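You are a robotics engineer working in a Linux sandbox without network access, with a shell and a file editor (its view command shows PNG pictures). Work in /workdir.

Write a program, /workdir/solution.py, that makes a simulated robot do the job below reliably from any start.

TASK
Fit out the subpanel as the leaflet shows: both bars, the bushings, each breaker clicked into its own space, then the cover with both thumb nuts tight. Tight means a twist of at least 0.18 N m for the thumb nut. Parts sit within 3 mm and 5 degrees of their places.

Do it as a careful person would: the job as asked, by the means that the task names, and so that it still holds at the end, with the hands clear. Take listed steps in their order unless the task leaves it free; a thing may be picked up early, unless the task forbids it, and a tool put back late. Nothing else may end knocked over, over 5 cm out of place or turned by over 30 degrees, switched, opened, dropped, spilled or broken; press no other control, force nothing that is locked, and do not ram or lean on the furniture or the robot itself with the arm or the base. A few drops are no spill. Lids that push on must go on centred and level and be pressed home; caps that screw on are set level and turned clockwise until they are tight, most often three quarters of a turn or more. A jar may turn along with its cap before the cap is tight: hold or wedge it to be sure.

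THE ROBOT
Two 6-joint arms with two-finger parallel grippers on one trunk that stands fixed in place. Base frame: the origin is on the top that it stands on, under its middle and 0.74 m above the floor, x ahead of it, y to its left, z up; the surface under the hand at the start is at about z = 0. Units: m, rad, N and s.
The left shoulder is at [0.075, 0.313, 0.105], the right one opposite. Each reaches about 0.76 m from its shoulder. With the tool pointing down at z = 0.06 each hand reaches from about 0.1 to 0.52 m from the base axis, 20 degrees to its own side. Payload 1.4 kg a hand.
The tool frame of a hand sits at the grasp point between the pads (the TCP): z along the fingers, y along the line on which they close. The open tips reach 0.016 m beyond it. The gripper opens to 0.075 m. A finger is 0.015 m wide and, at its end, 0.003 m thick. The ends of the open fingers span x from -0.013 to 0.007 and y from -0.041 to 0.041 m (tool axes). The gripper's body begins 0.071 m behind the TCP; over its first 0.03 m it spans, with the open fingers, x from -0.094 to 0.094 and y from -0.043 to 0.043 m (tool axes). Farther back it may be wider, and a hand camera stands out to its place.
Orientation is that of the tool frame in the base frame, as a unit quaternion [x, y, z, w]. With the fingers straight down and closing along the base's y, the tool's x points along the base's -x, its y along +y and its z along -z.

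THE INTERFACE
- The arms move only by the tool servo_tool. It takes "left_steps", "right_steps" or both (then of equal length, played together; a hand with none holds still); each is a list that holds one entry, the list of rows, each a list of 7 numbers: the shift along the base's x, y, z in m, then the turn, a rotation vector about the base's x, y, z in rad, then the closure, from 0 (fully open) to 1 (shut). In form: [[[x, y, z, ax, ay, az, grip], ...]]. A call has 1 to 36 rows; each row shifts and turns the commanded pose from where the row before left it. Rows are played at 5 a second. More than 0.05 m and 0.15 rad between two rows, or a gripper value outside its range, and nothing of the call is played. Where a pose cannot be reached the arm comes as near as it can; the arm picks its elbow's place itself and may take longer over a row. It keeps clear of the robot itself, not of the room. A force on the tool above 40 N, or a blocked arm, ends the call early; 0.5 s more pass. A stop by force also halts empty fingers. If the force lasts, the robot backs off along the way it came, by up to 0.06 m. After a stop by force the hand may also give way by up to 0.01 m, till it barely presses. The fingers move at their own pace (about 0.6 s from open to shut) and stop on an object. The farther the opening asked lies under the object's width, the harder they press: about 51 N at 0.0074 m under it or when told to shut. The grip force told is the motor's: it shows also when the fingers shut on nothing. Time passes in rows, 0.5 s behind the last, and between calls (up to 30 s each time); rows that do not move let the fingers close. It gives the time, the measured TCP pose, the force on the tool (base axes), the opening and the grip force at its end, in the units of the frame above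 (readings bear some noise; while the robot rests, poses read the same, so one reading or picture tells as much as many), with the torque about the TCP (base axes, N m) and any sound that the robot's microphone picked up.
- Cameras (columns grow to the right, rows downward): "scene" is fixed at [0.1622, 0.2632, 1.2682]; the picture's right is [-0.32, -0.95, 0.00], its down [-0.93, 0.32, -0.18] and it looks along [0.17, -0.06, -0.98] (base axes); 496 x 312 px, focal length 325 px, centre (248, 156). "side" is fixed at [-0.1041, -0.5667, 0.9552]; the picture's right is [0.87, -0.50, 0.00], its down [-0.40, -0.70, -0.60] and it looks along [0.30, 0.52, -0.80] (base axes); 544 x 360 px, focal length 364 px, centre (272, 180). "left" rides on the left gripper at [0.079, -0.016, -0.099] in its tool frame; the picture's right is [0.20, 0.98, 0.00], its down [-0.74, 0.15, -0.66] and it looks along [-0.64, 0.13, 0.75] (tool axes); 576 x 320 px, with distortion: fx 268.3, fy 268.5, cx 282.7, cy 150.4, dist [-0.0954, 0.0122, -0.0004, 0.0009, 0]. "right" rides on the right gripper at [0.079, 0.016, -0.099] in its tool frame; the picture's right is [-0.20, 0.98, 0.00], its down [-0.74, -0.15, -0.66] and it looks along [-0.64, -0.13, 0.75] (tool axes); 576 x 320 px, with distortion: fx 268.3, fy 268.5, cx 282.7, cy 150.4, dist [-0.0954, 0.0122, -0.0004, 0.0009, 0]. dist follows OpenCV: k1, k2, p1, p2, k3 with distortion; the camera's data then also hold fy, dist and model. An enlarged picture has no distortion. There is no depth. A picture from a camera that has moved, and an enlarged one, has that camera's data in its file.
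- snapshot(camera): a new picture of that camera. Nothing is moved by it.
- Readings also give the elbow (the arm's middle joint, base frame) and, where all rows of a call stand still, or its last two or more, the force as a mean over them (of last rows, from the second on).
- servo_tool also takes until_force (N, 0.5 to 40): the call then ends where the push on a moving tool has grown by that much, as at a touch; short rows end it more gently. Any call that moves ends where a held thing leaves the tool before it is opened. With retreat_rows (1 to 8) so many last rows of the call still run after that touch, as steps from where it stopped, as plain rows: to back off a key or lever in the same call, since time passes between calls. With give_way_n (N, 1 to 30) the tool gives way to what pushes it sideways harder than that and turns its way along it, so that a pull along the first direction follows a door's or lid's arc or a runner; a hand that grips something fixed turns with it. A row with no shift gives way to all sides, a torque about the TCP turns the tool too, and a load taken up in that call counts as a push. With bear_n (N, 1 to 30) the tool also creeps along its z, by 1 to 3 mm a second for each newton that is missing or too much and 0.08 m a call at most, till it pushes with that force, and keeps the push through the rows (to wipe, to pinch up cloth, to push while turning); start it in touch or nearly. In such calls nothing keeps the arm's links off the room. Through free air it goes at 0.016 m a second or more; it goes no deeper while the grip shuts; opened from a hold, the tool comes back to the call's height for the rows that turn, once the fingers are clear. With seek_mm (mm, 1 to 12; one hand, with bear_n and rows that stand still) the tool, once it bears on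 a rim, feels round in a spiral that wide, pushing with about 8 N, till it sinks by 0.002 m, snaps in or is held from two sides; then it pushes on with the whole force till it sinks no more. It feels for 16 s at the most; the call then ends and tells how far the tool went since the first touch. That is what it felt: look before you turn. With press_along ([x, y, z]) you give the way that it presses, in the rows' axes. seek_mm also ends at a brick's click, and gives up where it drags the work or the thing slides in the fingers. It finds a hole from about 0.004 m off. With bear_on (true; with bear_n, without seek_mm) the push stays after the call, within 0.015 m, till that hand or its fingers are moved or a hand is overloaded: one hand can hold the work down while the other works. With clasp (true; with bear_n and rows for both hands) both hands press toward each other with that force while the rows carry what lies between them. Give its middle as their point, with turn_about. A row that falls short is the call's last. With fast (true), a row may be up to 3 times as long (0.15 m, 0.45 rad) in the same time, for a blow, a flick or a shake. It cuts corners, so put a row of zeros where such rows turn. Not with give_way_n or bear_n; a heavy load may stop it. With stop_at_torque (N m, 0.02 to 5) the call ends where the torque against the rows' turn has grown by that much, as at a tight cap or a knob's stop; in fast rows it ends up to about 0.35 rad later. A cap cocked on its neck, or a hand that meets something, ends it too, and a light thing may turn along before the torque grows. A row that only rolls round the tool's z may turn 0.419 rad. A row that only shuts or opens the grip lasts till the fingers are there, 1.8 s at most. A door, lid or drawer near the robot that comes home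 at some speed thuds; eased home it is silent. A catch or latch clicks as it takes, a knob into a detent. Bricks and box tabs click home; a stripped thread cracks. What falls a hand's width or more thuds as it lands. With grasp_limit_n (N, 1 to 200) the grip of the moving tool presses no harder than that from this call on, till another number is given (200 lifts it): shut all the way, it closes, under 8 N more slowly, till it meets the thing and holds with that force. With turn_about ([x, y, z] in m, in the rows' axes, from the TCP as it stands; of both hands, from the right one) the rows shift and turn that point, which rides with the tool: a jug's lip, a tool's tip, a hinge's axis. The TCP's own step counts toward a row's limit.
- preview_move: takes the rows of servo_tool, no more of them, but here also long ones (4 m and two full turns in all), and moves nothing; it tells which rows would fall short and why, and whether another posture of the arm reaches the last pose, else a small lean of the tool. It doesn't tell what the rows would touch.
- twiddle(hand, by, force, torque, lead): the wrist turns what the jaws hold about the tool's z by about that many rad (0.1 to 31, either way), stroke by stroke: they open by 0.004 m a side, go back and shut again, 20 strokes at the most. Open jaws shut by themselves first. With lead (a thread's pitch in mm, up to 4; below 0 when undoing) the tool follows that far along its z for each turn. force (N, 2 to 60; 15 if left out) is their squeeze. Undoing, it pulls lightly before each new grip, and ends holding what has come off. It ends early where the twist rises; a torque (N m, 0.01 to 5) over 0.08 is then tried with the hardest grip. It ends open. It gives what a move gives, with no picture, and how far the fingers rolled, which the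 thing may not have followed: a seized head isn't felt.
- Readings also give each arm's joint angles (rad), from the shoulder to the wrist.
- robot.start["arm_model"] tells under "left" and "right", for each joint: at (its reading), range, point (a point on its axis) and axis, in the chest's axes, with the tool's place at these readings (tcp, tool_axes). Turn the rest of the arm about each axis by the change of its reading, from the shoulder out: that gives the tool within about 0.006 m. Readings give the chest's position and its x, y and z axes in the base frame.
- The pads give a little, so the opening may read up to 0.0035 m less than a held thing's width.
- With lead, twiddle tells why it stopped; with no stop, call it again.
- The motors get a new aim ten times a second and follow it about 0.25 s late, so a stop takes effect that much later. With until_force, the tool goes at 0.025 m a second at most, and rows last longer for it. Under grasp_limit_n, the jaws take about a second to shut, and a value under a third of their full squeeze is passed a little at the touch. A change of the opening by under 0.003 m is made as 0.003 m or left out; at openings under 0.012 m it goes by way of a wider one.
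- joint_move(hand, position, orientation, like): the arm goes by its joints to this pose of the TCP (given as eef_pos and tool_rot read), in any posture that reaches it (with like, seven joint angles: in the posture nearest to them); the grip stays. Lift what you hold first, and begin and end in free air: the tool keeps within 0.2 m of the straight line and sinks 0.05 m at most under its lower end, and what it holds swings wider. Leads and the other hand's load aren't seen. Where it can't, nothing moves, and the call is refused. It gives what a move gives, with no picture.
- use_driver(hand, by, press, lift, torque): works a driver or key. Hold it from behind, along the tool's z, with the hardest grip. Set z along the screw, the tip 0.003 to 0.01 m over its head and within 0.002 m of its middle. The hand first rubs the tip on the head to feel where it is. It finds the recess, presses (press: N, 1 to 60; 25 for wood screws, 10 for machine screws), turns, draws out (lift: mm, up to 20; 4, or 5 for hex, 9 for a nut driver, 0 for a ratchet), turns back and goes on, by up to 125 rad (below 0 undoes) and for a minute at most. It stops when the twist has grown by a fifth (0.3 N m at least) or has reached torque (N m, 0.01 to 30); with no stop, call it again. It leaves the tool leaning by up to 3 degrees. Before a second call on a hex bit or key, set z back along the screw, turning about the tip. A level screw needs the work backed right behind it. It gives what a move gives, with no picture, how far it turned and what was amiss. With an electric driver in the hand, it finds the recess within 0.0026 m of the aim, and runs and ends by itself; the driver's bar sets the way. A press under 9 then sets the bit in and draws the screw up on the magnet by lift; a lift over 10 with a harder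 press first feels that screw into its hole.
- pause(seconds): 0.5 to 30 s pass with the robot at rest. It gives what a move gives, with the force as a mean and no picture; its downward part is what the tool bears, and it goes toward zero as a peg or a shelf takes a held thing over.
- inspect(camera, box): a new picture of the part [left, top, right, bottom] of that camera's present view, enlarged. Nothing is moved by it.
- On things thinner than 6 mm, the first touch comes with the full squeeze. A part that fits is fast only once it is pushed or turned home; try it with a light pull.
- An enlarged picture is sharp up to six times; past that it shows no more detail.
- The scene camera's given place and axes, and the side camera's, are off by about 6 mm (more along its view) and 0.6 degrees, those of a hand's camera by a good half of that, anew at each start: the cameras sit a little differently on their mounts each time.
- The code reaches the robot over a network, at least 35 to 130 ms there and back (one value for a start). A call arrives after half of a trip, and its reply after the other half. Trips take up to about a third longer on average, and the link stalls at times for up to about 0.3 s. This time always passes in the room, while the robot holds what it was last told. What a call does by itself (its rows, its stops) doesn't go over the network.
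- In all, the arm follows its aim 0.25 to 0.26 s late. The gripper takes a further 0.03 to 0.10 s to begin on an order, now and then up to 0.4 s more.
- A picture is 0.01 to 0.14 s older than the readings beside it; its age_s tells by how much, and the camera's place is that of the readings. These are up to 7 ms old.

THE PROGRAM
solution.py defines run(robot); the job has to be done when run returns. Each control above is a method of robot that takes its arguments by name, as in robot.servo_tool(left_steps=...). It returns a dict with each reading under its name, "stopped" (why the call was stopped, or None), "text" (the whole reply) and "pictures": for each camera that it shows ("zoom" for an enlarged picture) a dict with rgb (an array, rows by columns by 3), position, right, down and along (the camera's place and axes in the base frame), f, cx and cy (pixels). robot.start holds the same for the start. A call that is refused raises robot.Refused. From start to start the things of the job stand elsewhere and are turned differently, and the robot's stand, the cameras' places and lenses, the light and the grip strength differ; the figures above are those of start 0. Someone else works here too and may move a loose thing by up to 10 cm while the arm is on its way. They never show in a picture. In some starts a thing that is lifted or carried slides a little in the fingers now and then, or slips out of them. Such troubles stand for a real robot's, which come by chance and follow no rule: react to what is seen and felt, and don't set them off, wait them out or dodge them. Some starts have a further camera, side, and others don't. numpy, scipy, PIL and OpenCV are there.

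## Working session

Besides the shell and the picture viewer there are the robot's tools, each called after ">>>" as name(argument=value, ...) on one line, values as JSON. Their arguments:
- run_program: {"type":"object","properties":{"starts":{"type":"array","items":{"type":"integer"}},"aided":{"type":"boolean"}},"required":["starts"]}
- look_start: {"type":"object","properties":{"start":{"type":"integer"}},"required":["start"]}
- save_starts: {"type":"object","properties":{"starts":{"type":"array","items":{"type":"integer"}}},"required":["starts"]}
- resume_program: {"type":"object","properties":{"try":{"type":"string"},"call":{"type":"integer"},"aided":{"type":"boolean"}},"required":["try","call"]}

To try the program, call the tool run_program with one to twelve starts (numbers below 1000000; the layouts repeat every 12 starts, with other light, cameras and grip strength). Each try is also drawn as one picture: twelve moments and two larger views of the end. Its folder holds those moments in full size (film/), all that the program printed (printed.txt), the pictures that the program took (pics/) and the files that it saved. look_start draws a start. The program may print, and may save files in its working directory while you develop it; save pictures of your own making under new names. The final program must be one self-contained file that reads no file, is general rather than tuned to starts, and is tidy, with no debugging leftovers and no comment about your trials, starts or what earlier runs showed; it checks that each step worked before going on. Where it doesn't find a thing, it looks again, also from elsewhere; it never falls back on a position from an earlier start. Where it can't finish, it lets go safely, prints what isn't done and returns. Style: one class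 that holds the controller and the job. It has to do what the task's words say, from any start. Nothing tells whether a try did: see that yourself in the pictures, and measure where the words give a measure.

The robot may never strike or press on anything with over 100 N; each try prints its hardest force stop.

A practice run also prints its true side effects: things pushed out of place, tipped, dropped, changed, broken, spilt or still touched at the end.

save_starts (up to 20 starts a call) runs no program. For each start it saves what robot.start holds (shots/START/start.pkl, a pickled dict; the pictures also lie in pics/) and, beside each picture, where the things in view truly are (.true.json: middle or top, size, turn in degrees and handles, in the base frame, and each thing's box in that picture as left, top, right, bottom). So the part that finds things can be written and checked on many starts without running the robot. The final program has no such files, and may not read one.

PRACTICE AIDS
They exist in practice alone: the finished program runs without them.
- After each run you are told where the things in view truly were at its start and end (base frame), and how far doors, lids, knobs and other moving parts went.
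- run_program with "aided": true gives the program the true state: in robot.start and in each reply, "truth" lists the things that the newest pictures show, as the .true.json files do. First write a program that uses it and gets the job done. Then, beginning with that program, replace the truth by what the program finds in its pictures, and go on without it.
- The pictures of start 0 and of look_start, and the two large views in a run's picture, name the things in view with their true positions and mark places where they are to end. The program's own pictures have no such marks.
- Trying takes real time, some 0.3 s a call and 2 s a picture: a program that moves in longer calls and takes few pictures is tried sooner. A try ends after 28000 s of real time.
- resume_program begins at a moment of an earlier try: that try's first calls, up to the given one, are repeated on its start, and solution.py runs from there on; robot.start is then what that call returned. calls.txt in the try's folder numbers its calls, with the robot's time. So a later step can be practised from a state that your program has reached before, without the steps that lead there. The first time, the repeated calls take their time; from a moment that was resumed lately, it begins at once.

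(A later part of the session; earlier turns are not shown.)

```bash
cd /workdir; wc src/*; cat src/a_base.py src/b_shapes.py src/c_view.py
```

```text
      0       0       0 src/__pycache__
    178     918    6293 src/a_base.py
    200    1507   10378 src/b_shapes.py
    166    1060    7533 src/c_view.py
    258    1965   13956 src/d_find.py
    233    1873   12909 src/e_body.py
    260    1712   14439 src/f_sense.py
    289    2261   18015 src/g_move.py
    403    2475   20417 src/h_job.py
   1987   13771  103940 total
"""Fit out a subpanel with two arms: bars, bushings, breakers, cover and thumb nuts."""
from types import SimpleNamespace as NS

import cv2
import numpy as np
from scipy.optimize import least_squares
from scipy.spatial.transform import Rotation

cv2.setNumThreads(1)
inv, norm, rad = np.linalg.inv, np.linalg.norm, np.radians
MM = 0.001
HANDS = ("left", "right")
UP = np.array([0.0, 0.0, 1.0])


# ---------------------------------------------------------------- rigid motions

def rot(vector):
    return cv2.Rodrigues(np.asarray(vector, float))[0]


def rotvec(T):
    return Rotation.from_matrix(T[..., :3, :3]).as_rotvec()


def pose(p=(0, 0, 0), R=None):
    T = np.eye(4)
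    T[:3, 3] = p
    if R is not None:
        T[:3, :3] = R
    return T


def turn(axis, angle):
    """Rotation about x, y or z (0, 1, 2) as 4 x 4; the angle may be an array."""
    angle = np.asarray(angle, float)
    T = np.zeros(angle.shape + (4, 4))
    i, j = (axis + 1) % 3, (axis + 2) % 3
    T[..., axis, axis] = T[..., 3, 3] = 1
    T[..., i, i] = T[..., j, j] = np.cos(angle)
    T[..., j, i] = np.sin(angle)
    T[..., i, j] = -T[..., j, i]
    return T


def rx(degrees):
    return turn(0, rad(degrees))


def ry(degrees):
    return turn(1, rad(degrees))


def rz(degrees):
    return turn(2, rad(degrees))


def mm(x=0, y=0, z=0):
    return pose(np.array([x, y, z]) * MM)


def twist(x):
    return pose(x[:3], rot(x[3:6]))


def untwist(T):
    return np.r_[T[:3, 3], rotvec(T)]


def apply(T, points):
    return points @ np.swapaxes(T[..., :3, :3], -1, -2) + (T[:3, 3] if T.ndim == 2 else T[..., None, :3, 3])


def shifted(T, shift):
    T = T.copy()
    T[..., :3, 3] += shift
    return T


def distance(A, B):
    """Shift (m) and turn (degrees) between two poses."""
    return norm(A[:3, 3] - B[:3, 3]), np.degrees(norm(rotvec(inv(A) @ B)))


def between(A, B, share):
    return pose(A[:3, 3] + share * (B[:3, 3] - A[:3, 3]), rot(share * rotvec(B @ inv(A))) @ A[:3, :3])


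def spread(*sizes):
    """A covariance of poses from three shifts (mm) and three turns (degrees)."""
    return np.diag(np.array(sizes) * np.repeat([MM, rad(1)], 3)) ** 2


# ---------------------------------------------------------------- the arm

SHOULDER_OUT, SHOULDER_UP = 0.02, 0.105
UPPER_ARM, FOREARM, FOREARM_BEND, WRIST_LINK = 0.264, 0.25224, 0.2402, 0.074
WRIST_TO_TCP = np.array([0.044, 0.0, 0.1663])
JOINT_LOW = np.array([-2.58, -1.536, 0.035, -1.536, -1.536, -2.059])
JOINT_HIGH = np.array([2.58, 2.059, 3.054, 1.536, 1.536, 2.059])
DOWN, RAISED = ry(180), (-0.2, 1.5, 1.3)


def links(base, q):
    """Frames of the six links for joint angles q (..., 6); the last one is the tool."""
    q = np.asarray(q, float)
    steps = ((2, q[..., 0], (0, 0, 0)),
             (1, q[..., 1], (SHOULDER_OUT, 0, SHOULDER_UP)),
             (1, q[..., 2] - FOREARM_BEND, (0, 0, UPPER_ARM)),
             (1, q[..., 3] + FOREARM_BEND, (0, 0, FOREARM)),
             (0, q[..., 4], (0, 0, WRIST_LINK)),
             (2, q[..., 5], (0, 0, 0)))
    frames, T = [], base
    for axis, angle, offset in steps:
        T = T @ pose(offset) @ turn(axis, angle)
        frames.append(T)
    return frames + [T @ pose(WRIST_TO_TCP)]


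def forward(base, q):
    return links(base, q)[-1]


def upper_limits(elbow):
    """The wrist bends down the less, the straighter the elbow is."""
    return JOINT_HIGH - np.multiply.outer(0.07 / (np.maximum(elbow, 0.45) - 0.1), np.eye(6)[3])


def inverse(base, T, offsets=0):
    """Joint angles for tool poses T, and how far (rad) they stay from the limits."""
    T = inv(base) @ T
    R = T[..., :3, :3]
    x, y, z = np.moveaxis(T[..., :3, 3] - R @ WRIST_TO_TCP, -1, 0)
    q1 = np.arctan2(y, x)
    c, s = np.cos(q1), np.sin(q1)
    across = c[..., None] * R[..., 1, :] - s[..., None] * R[..., 0, :]
    pitch = np.arctan2(c * R[..., 0, 2] + s * R[..., 1, 2], R[..., 2, 2]) % (2 * np.pi)
    out = np.hypot(x, y) - SHOULDER_OUT - WRIST_LINK * np.sin(pitch)
    up = z - SHOULDER_UP - WRIST_LINK * np.cos(pitch)
    cosine = (out ** 2 + up ** 2 - UPPER_ARM ** 2 - FOREARM ** 2) / (2 * UPPER_ARM * FOREARM)
    elbow = np.arccos(np.clip(cosine, -1, 1))
    q2 = np.arctan2(out, up) - np.arctan2(FOREARM * np.sin(elbow), UPPER_ARM + FOREARM * np.cos(elbow))
    q3 = elbow + FOREARM_BEND
    q = np.stack([q1, q2, q3, pitch - q2 - q3, -np.arcsin(np.clip(across[..., 2], -1, 1)),
                  np.arctan2(across[..., 0], across[..., 1])], -1)
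    margin = np.minimum(q - offsets - JOINT_LOW, upper_limits(q3) - q + offsets).min(-1)
    return q, np.minimum(margin, (0.97 - cosine) * 2)


# What is learnt about an arm: its joints' offsets and give, its base's error, the error that is left, the camera's seat, the load.
OFFSETS, GIVE, BASE, LOCAL, MOUNT, LOAD = slice(0, 6), slice(6, 10), slice(10, 16), slice(16, 22), slice(22, 28), 28
LOCAL_SPREAD = spread(0.6, 0.6, 0.6, 0.25, 0.25, 0.25)
ARM_GUESS = np.r_[np.zeros(6), rad([0.06, 0.14, 0.35, 0.5]), 0, 0, 0, 0, rad(-0.9), np.zeros(14)]
ARM_DOUBT = np.diag(np.r_[rad([1.0, 1.0, 1.0, 3.0, 1.6, 1.6, 0.04, 0.07, 0.2, 0.2]) ** 2, np.diag(spread(20, 15, 10, 0.6, 0.7, 0.2)),
                          np.diag(LOCAL_SPREAD), np.diag(spread(2.5, 2.5, 2.5, 0.3, 0.3, 0.3)), 0])


def bend(base, q, learnt):
    """How far (rad) the joints truly stand from their readings."""
    frames = links(base, q)
    at = [T[:3, 3] for T in frames]
    masses = [(1, (at[1] + at[2]) / 2, 1.2), (2, (at[2] + at[3]) / 2, 1.0), (3, at[4], 0.5),
              (4, at[5] + 0.066 * frames[5][:3, 2], 0.9), (4, at[6], learnt[LOAD])]
    torques = []
    for joint, axis in ((1, 1), (2, 1), (3, 1), (4, 0)):
        x, y, _ = sum(mass * (centre - at[joint]) for link, centre, mass in masses if link >= joint)
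        torques.append(9.8 * (x * frames[joint][1, axis] - y * frames[joint][0, axis]))
    return learnt[OFFSETS] + np.r_[0, learnt[GIVE] * torques, 0]


def true_tool(base, q, learnt):
    """Where the tool truly is when the joints read q."""
    return forward(base @ twist(learnt[BASE]), q + bend(base, q, learnt)) @ twist(learnt[LOCAL])


def rates(function, x):
    """How the values of a function change with each of its arguments."""
    return np.array([function(x + step) - function(x) for step in 1e-5 * np.eye(len(x))]).T / 1e-5


# ---------------------------------------------------------------- shapes (sizes in mm)

def prism(outline, low, high, axis=2):
    """Corners (m) of a convex outline drawn out along an axis."""
    outline = np.array(outline, float)
    ends = [np.c_[outline, np.full(len(outline), h)] for h in (low, high)]
    return np.roll(np.vstack(ends), axis + 1, 1) * MM


def block(x0, x1, y0, y1, z0, z1):
    return prism([(x0, y0), (x1, y0), (x1, y1), (x0, y1)], z0, z1)


def ring(x, y, radius, corners=12):
    a = np.arange(corners) * 2 * np.pi / corners
    return np.c_[x + radius * np.cos(a), y + radius * np.sin(a)]


def faces(solid):
    """Outward normals of a prism's sides, then of its two ends."""
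    k = len(solid) // 2
    sides = np.cross(np.roll(solid[:k], -1, 0) - solid[:k], solid[k:] - solid[:k])
    sides *= np.sign(((solid[:k] - solid.mean(0)) * sides).sum(1))[:, None]
    along = solid[k] - solid[0]
    normals = np.vstack([sides, along, -along])
    return normals / norm(normals, axis=1)[:, None]


def planes(solid):
    k, normals = len(solid) // 2, faces(solid)
    return np.c_[normals, -(normals * solid[list(range(k)) + [k, 0]]).sum(1)]


def inside(hulls, points):
    return np.any([(points @ p[:, :3].T + p[:, 3]).max(1) < 0 for p in hulls], 0)


def shape(solids, marks=(), step=2.0, patch=4.0, mirror=False):
    """Points on the edges and faces of coloured prisms. Of a mark, only the far end shows.

    The upright faces of a mirror-like thing take on the table's colour, so they count for less.
    """
    hulls = [planes(s) for s, _ in solids]
    edges, spots = [], []
    for index, (solid, colour) in enumerate(list(solids) + list(marks)):
        k, N, flat = len(solid) // 2, faces(solid), index >= len(solids)
        for i in range(k):
            j = (i + 1) % k
            lines = [(k + i, k + j, N[k] if flat else N[i], N[k])]
            if not flat:
                lines += [(i, j, N[i], N[k + 1]), (i, k + i, N[i], N[(i - 1) % k])]
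            for a, b, n1, n2 in lines:
                along = solid[b] - solid[a]
                count = max(1, round(norm(along) / (step * MM)))
                edges += [np.r_[solid[a] + along * t, along / norm(along), n1, n2, flat]
                          for t in (np.arange(count) + 0.5) / count]
        if colour and not flat:
            hull = planes(solid)
            for plane, corner in zip(hull, solid[list(range(k)) + [k, 0]]):
                on = solid[np.abs(solid @ plane[:3] + plane[3]) < 1e-6]
                u = (on[1] - on[0]) / norm(on[1] - on[0])
                axes = np.array([u, np.cross(plane[:3], u)])
                low, high = ((on - corner) @ axes.T).min(0), ((on - corner) @ axes.T).max(0)
                counts = np.maximum(1, np.round((high - low) / (patch * MM))).astype(int)
                grid = np.stack(np.meshgrid(*[(np.arange(n) + 0.5) / n for n in counts]), -1).reshape(-1, 2)
                points = corner + (low + grid * (high - low)) @ axes
                points = points[inside([hull], points - 1e-5 * plane[:3]) & ~inside(hulls, points + 1e-4 * plane[:3])]
                tint = np.full(len(points), COLOURS.index(colour))
                for mark, other in marks:
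                    if other and faces(mark)[-2] @ plane[:3] > 0.9:
                        tint[inside([planes(mark)], points - 1e-4 * plane[:3])] = COLOURS.index(other)
                area = np.prod((high - low) / counts) * (0.1 if mirror and abs(plane[2]) < 0.5 else 1)
                spots += [np.r_[p, plane[:3], area, t] for p, t in zip(points, tint)]
    E, S = np.array(edges), np.array(spots)
    P, N1, N2, flat = E[:, :3], E[:, 6:9], E[:, 9:12], E[:, 12] > 0
    one, two, both = (inside(hulls, P + 1e-4 * d) for d in (N1 - N2, N2 - N1, N1 + N2))
    E = E[flat | ~(one | two | both) | ((one ^ two) & both)]
    corners = np.vstack([s for s, _ in solids])
    if mirror:
        E = E[(E[:, 2] > 14 * MM) | (np.arange(len(E)) % 3 == 0)]
    return NS(solids=[s for s, _ in solids], hulls=hulls, corners=corners,
              centre=(corners.min(0) + corners.max(0)) / 2,
              edge=E[:, :3], along=E[:, 3:6], side1=E[:, 6:9], side2=E[:, 9:12],
              rounded=((E[:, 6:9] * E[:, 9:12]).sum(1) > 0.8) & (E[:, 12] == 0),
              spot=S[:, :3], facing=S[:, 3:6], area=S[:, 6], tint=S[:, 7].astype(int))


COLOURS = ["wood", "dark", "grey", "white", "red", "orange", "yellow", "blue", "brass", "brown", "any"]
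PITCH, RAIL_X, RAIL_TOP, RIM = 25.4, 26.0, 12.0, 62.0
BAR_X, BAR_Y, BAR_SEAT = -51.0, 58.0, 26.0
WALL_X, NOTCHES, NOTCH_SEAT = -93.5, (70.0, 0.0, -70.0), 36.0
POST_X, POST_Y, POST_TOP, THREAD = -35.0, 126.0, 77.0, 5.5


def box_shape():
    steel = [block(-95, 95, -145, 145, 0, 3), block(92, 95, -145, 145, 3, RIM), block(-95, -92, -145, 145, 3, 40)]
    cuts = [-145, -82, -58, -12, 12, 58, 82, 145]
    steel += [block(-95, -92, cuts[i], cuts[i + 1], 40, RIM) for i in (0, 2, 4, 6)]
    dark, small = [block(RAIL_X - 44, RAIL_X + 44, -109, 109, 3, RAIL_TOP)], []
    for s in (-1, 1):
        steel.append(block(-92, 92, s * 142, s * 145, 3, RIM))
        lip = [(RAIL_TOP, 37.5), (18, 37.5), (22, 40.5), (22, 44), (RAIL_TOP, 44)]
        dark.append(prism([(z, RAIL_X + s * x) for z, x in lip], -109, 109, 1))
        small.append(block(BAR_X - 7.8, BAR_X + 7.8, s * BAR_Y - 45.8, s * BAR_Y + 45.8, 3, BAR_SEAT))
        small += [prism(ring(BAR_X, s * BAR_Y + y, 2.8), BAR_SEAT, 36) for y in (-32, 32)]
        small += [prism(ring(POST_X, s * POST_Y, 6.5, 16), 3, 61), prism(ring(POST_X, s * POST_Y, 3), 61, POST_TOP)]
    for y in (np.arange(8) - 3.5) * PITCH:
        small += [block(40, 56, y - 0.9, y + 0.9, RAIL_TOP, 23), block(-4, 8, y - 0.9, y + 0.9, RAIL_TOP, 22)]
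    return shape([(s, "any") for s in steel] + [(s, "dark") for s in dark] + [(s, None) for s in small],
                 step=3.0, patch=12.0)


def breaker_shape(colour, poles):
    half = poles * PITCH / 2 - 0.4
    solids = [(block(-37, 37, -half, half, 13, 46), "dark"), (block(-20, 20, 0.1 - half, half - 0.1, 46, 60), colour)]
    middles = (np.arange(poles) - (poles - 1) / 2) * PITCH
    for y in middles:
        solids.append((block(2.7, 10.7, y - 6, y + 6, 60, 69), "dark"))
    for s in (-1, 1):
        foot = [(3.1 + middles[-1], 0), (half - 2, 0), (half, 3), (half, 13), (1.5 + middles[-1], 13), (1.5 + middles[-1], 4)]
        solids.append((prism([(s * y, z) for y, z in foot], -37, 37, 0), "dark"))
    if poles > 1:
        solids.append((block(-37, 37, -11, 11, 0, 13), "dark"))
    return shape(solids, [(prism(ring(-28.5, y, 3.5, 6), 46, 48), None) for y in middles])


def bushing_shape():
    solids = [(block(-11.5, 11.5, -2, 2, 6.5, 26), "red")]
    solids += [(prism([(s * 3.7, 0), (s * 8, 0), (s * 8, 26), (s * 2, 26), (s * 2, 4)], -16, 16, 0), "red") for s in (-1, 1)]
    return shape(solids, [(prism(ring(14, 0, 6.1, 16), 0, s * 8, 1), "dark") for s in (-1, 1)], step=1.5, patch=3.0)


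def bar_shape(colour):
    screws = [(prism(ring(x, 0, 2.9, 8), 15, 17.6), None) for x in range(-20, 21, 10)]
    holes = [(prism(ring(x, 0, 3.6), 0, 15), "dark") for x in (-32, 32)]
    return shape([(block(-45, 45, -7, 7, 0, 15), colour)] + screws, holes, step=1.5, patch=3.5, mirror=colour == "grey")


def nut_shape():
    return shape([(prism(ring(0, 0, 13, 32), 3, 15), "grey"), (prism(ring(0, 0, 7, 8), 0, 3), None)],
                 [(prism(ring(0, 0, 3.3, 16), 3, 15), "dark")], step=1.2, patch=2.5, mirror=True)


def cover_shape():
    sheet = [block(-97, 4.5, -147, 147, 0, 2), block(47.6, 97, -147, 147, 0, 2),
             block(4.5, 47.6, 103.7, 147, 0, 2), block(4.5, 47.6, -147, -103.7, 0, 2), block(-18, -10, -30, 30, 2, 22)]
    marks = [(prism(ring(POST_X, s * POST_Y, 4), 0, 2), None) for s in (-1, 1)]
    marks += [(block(-78.6, -44.7, -55, 55, 0, 2), "white"), (block(-63.7, -44.7, -55, 55, 0, 2), "red")]
    return shape([(s, "grey") for s in sheet], marks, step=3.0, patch=9.0)


def leaflet_shape():
    return shape([(prism([(1, -96), (264, 42), (263, 44), (0, -94)], -210, 210, 1), "any")], step=8.0, patch=22.0)


def carton_shape():
    return shape([(block(-45, 45, -65, 65, 0, 70), "brown")], step=4.0, patch=12.0)


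def resting(s, turned):
    """The pose of a shape that lies on the table, turned so, with its middle over the origin."""
    corners = apply(turned, s.corners)
    return shifted(turned, -np.r_[apply(turned, s.centre)[:2], corners[:, 2].min()])


def settled(k, T):
    """The nearest pose in which a thing lies flat on the table."""
    rest = max(k.rests, key=lambda r: r[2, :3] @ T[2, :3])
    R = T[:3, :3] @ rest[:3, :3].T
    return shifted(turn(2, np.arctan2(R[1, 0] - R[0, 1], R[0, 0] + R[1, 1])) @ rest, apply(T, k.shape.centre) * [1, 1, 0])


def kind(name, s, key, size, rests=(), usual=(0,), symmetry=360, cap=None):
    """A sort of thing: its shape, main colour and rough size (mm), and the ways it can lie."""
    def yaws(rest, step):
        if name in ("box", "leaflet"):
            return range(-42, 43, step)
        return range(0, symmetry if rest == 0 else 360 if cap or name == "bushing" else 180, step)
    rests = [resting(s, turned) for turned in (np.eye(4), *rests)]
    if name == "cover":
        rests = [shifted(rests[0], 10 * MM * UP)]
    return NS(name=name, family=name.split()[-1], shape=s, key=key, size=size * MM, symmetry=symmetry, cap=cap,
              rests=rests, usual=usual, yaws=yaws)


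KINDS = {k.name: k for k in [
    kind("box", box_shape(), "dark", 200),
    kind("cover", cover_shape(), "grey", 200),
    kind("leaflet", leaflet_shape(), "white", 260),
    kind("carton", carton_shape(), "brown", 100, symmetry=180),
    *[kind(colour + " breaker", breaker_shape(colour, poles), "dark", 50, (rx(90), rx(-90), ry(90), ry(-90)), (1, 2), cap=colour)
      for colour, poles in (("orange", 2), ("yellow", 1), ("blue", 1), ("white", 1))],
    kind("bushing", bushing_shape(), "red", 22, (rx(90), rx(180), ry(90)), symmetry=180),
    kind("ground bar", bar_shape("brass"), "brass", 30, (rx(90), rx(-90), rx(180)), symmetry=180),
    kind("neutral bar", bar_shape("grey"), "grey", 30, (rx(90), rx(-90), rx(180)), symmetry=180),
    kind("nut", nut_shape(), "grey", 22, (rx(90),), symmetry=1)]}
MASS = {"cover": 0.5, "breaker": 0.12, "bar": 0.1}
SLAB = shape([(block(-97, 97, -147, 147, 0, 20), "grey")], step=50, patch=50)


# ---------------------------------------------------------------- pictures

def view(picture, place=None):
    """An undistorted picture with its camera; place overrides where the camera is said to be."""
    if place is None:
        axes = np.c_[picture["right"], picture["down"], picture["along"]]
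        place = pose(picture["position"], Rotation.from_matrix(axes).as_matrix())
    rgb = np.asarray(picture["rgb"])
    return NS(rgb=rgb, T=place, f=picture["f"], c=np.array([picture["cx"], picture["cy"]]) - 0.5,
              grey=cv2.GaussianBlur(np.sqrt(rgb.astype(np.float32) + 10) * 20, (0, 0), 0.8),
              blind=np.zeros(rgb.shape[:2], np.uint8), strokes={}, odds=None)


def pixels(v, points):
    X = apply(inv(v.T), points)
    return v.c + v.f * X[..., :2] / np.maximum(X[..., 2:], 1e-3)


def on_level(v, uv, height):
    """Where the rays of pixels meet a level plane."""
    rays = np.concatenate([(uv - v.c) / v.f, np.ones(uv.shape[:-1] + (1,))], -1) @ v.T[:3, :3].T
    return v.T[:3, 3] + rays * (height - v.T[2, 3]) / np.minimum(rays[..., 2:], -1e-3)


def paint(image, v, points, value=1):
    """Fill the outline that a convex body has in a picture."""
    points = points[apply(inv(v.T), points)[:, 2] > 0.01]
    if len(points) > 2:
        corners = np.round(pixels(v, points).clip(-5000, 5000)).astype(np.int32)
        cv2.fillConvexPoly(image, cv2.convexHull(corners), value)


def hidden(hulls, eye, points):
    rays = points - eye
    end = 1 - 0.6 * MM / norm(rays, axis=1)
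    out = np.zeros(len(points), bool)
    for hull in hulls:
        rate = rays @ hull[:, :3].T
        with np.errstate(divide="ignore", invalid="ignore"):
            t = -(hull[:, :3] @ eye + hull[:, 3] + 5e-5) / rate
        enter, leave = np.where(rate < 0, t, 0).max(1), np.where(rate > 0, t, 9).min(1)
        out |= (enter < leave) & (enter < end) & (leave > 0)
    return out


def in_sight(v, s, T, points, facing, others=()):
    """Indices of a shape's points that face the camera and that nothing covers."""
    world = apply(T, points)
    uv = pixels(v, world)
    i = np.flatnonzero(facing & (uv > 3).all(1) & (uv < np.array(v.blind.shape[::-1]) - 4).all(1))
    i = i[v.blind[uv[i, 1].astype(int), uv[i, 0].astype(int)] == 0]
    for other, place in [(s, T), *others]:
        back = inv(place)
        i = i[~hidden(other.hulls, apply(back, v.T[:3, 3]), apply(back, world[i]))]
    return i


def seen_edges(v, s, T, others=()):
    rays = apply(inv(T), v.T[:3, 3]) - s.edge
    one, two = (rays * s.side1).sum(1) > 0, (rays * s.side2).sum(1) > 0
    return in_sight(v, s, T, s.edge, np.where(s.rounded, one ^ two, one | two), others)


def edge_normals(v, s, T, i):
    uv = pixels(v, apply(T, s.edge[i]))
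    t = pixels(v, apply(T, s.edge[i] + 1e-4 * s.along[i])) - uv
    t /= norm(t, axis=1)[:, None] + 1e-12
    return uv, np.c_[-t[:, 1], t[:, 0]]


def steps_across(v, uv, n, reach):
    """Offsets and strengths of the changes in colour on short lines across edges."""
    k = np.arange(-reach - 1, reach + 1.01, 0.5)
    profile = 0
    for aside in (-1.5, 0, 1.5):
        grid = ((uv + aside * np.c_[n[:, 1], -n[:, 0]])[:, None] + k[:, None] * n[:, None]).astype(np.float32)
        profile = profile + cv2.remap(v.grey, grid[..., 0], grid[..., 1], cv2.INTER_LINEAR,
                                      borderMode=cv2.BORDER_REPLICATE) / 3
    change = norm(profile[:, 2:] - profile[:, :-2], axis=2)
    before, here, after = change[:, :-2], change[:, 1:-1], change[:, 2:]
    peak = (here >= before) & (here > after)
    offset = k[2:-2] + 0.25 * (before - after) / np.minimum(before - 2 * here + after, -1e-6)
    return np.where(peak, offset, 99), np.where(peak, here, 0)


def about(centre, x):
    """A shift and a turn about a point."""
    R = rot(x[3:])
    return pose(centre + x[:3] - R @ centre, R)


def apart(s, T, old):
    """The shift and the turn about its middle that bring a shape from an old pose to T."""
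    return np.r_[apply(T, s.centre) - apply(old, s.centre), rotvec(T @ inv(old))]


def lever(arm):
    """How a point moves with a shift and a turn about another that lies an arm's length before it."""
    return np.block([[np.eye(3), np.cross(arm, np.eye(3))], [np.zeros((3, 3)), np.eye(3)]])


def pixel_rates(v, points, centre):
    """How the pixels of points move (n, 2, 6) with a shift and a turn about a centre."""
    X = apply(inv(v.T), points)
    pull = (np.eye(2, 3) - X[:, :2, None] / X[:, 2:, None] * UP) * v.f / X[:, 2:, None] @ v.T[:3, :3].T
    return np.concatenate([pull, np.cross((points - centre)[:, None], pull)], -1)


def fit(v, s, T, doubt, reaches=(8, 5, 3, 2), others=(), prior=None):
    """Pull a shape's edges onto the picture's. doubt: the covariance of how far it may be from the prior."""
    prior, weight = T if prior is None else prior, inv(doubt)
    for reach in reaches:
        i = seen_edges(v, s, T, others)
        if len(i) < 12:
            return NS(T=T, match=0.0, count=0, info=np.zeros((6, 6)))
        uv, n = edge_normals(v, s, T, i)
        offset, strength = steps_across(v, uv, n, reach)
        trust, rows = strength ** 2 / (strength ** 2 + 49), np.arange(len(i))
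        for again in range(4):
            world, centre = apply(T, s.edge[i]), apply(T, s.centre)
            now = ((pixels(v, world) - uv) * n).sum(1)
            scale = max(reach / (1.5 + again), 0.7)
            j = (trust * np.sqrt(strength + 5) / (1 + ((offset - now[:, None]) / scale) ** 2)).argmax(1)
            miss = offset[rows, j] - now
            w = trust[rows, j] / (1 + (miss / scale) ** 2) ** 2 / 4
            J = (n[:, :, None] * pixel_rates(v, world, centre)).sum(1)
            info = J.T @ (J * w[:, None])
            T = about(centre, np.linalg.solve(info + weight, J.T @ (w * miss) - weight @ apart(s, T, prior))) @ T
    return NS(T=T, match=float((trust[rows, j] * (np.abs(miss) < 1.2)).mean()), count=len(i), info=info)


def strokes(v, blur):
    """For eight directions, how clearly the picture has an edge across them."""
    if blur not in v.strokes:
        gx, gy = cv2.Sobel(v.grey, cv2.CV_32F, 1, 0) / 8, cv2.Sobel(v.grey, cv2.CV_32F, 0, 1) / 8
        xx, xy, yy = (gx * gx).sum(2), (gx * gy).sum(2), (gy * gy).sum(2)
        maps = []
        for a in np.arange(8) * np.pi / 8:
            share = (np.cos(a) ** 2 * xx + np.sin(2 * a) * xy + np.sin(a) ** 2 * yy) / (xx + yy + 40)
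            maps.append(cv2.GaussianBlur((share * share * share * (v.blind == 0)).astype(np.float32), (0, 0), blur))
        v.strokes[blur] = np.array(maps)
    return v.strokes[blur]


def lookup(maps, layer, uv):
    at = np.rint(uv).astype(int)
    return maps[layer, at[..., 1].clip(0, maps.shape[1] - 1), at[..., 0].clip(0, maps.shape[2] - 1)]


def edge_scores(v, s, T, shifts, others=(), blur=1.5):
    """How well a shape's edges lie on the picture's, for each of some shifts."""
    i = seen_edges(v, s, T, others)
    if len(i) < 12:
        return np.zeros(len(shifts))
    i = i[::max(1, len(i) // 200)]
    _, n = edge_normals(v, s, T, i)
    layer = np.round(np.arctan2(n[:, 1], n[:, 0]) * 8 / np.pi).astype(int) % 8
    return lookup(strokes(v, blur), layer, pixels(v, apply(T, s.edge[i]) + shifts[:, None])).mean(1)


def grid(reach, step, axes=((1, 0, 0), (0, 1, 0))):
    """Shifts (m) on a square grid in a plane; reach and step in mm."""
    k = np.arange(-int(reach / step), int(reach / step) + 1) * step * MM
    return np.stack(np.meshgrid(k, k), -1).reshape(-1, 2) @ np.array(axes, float)wc: src/__pycache__: Is a directory
```

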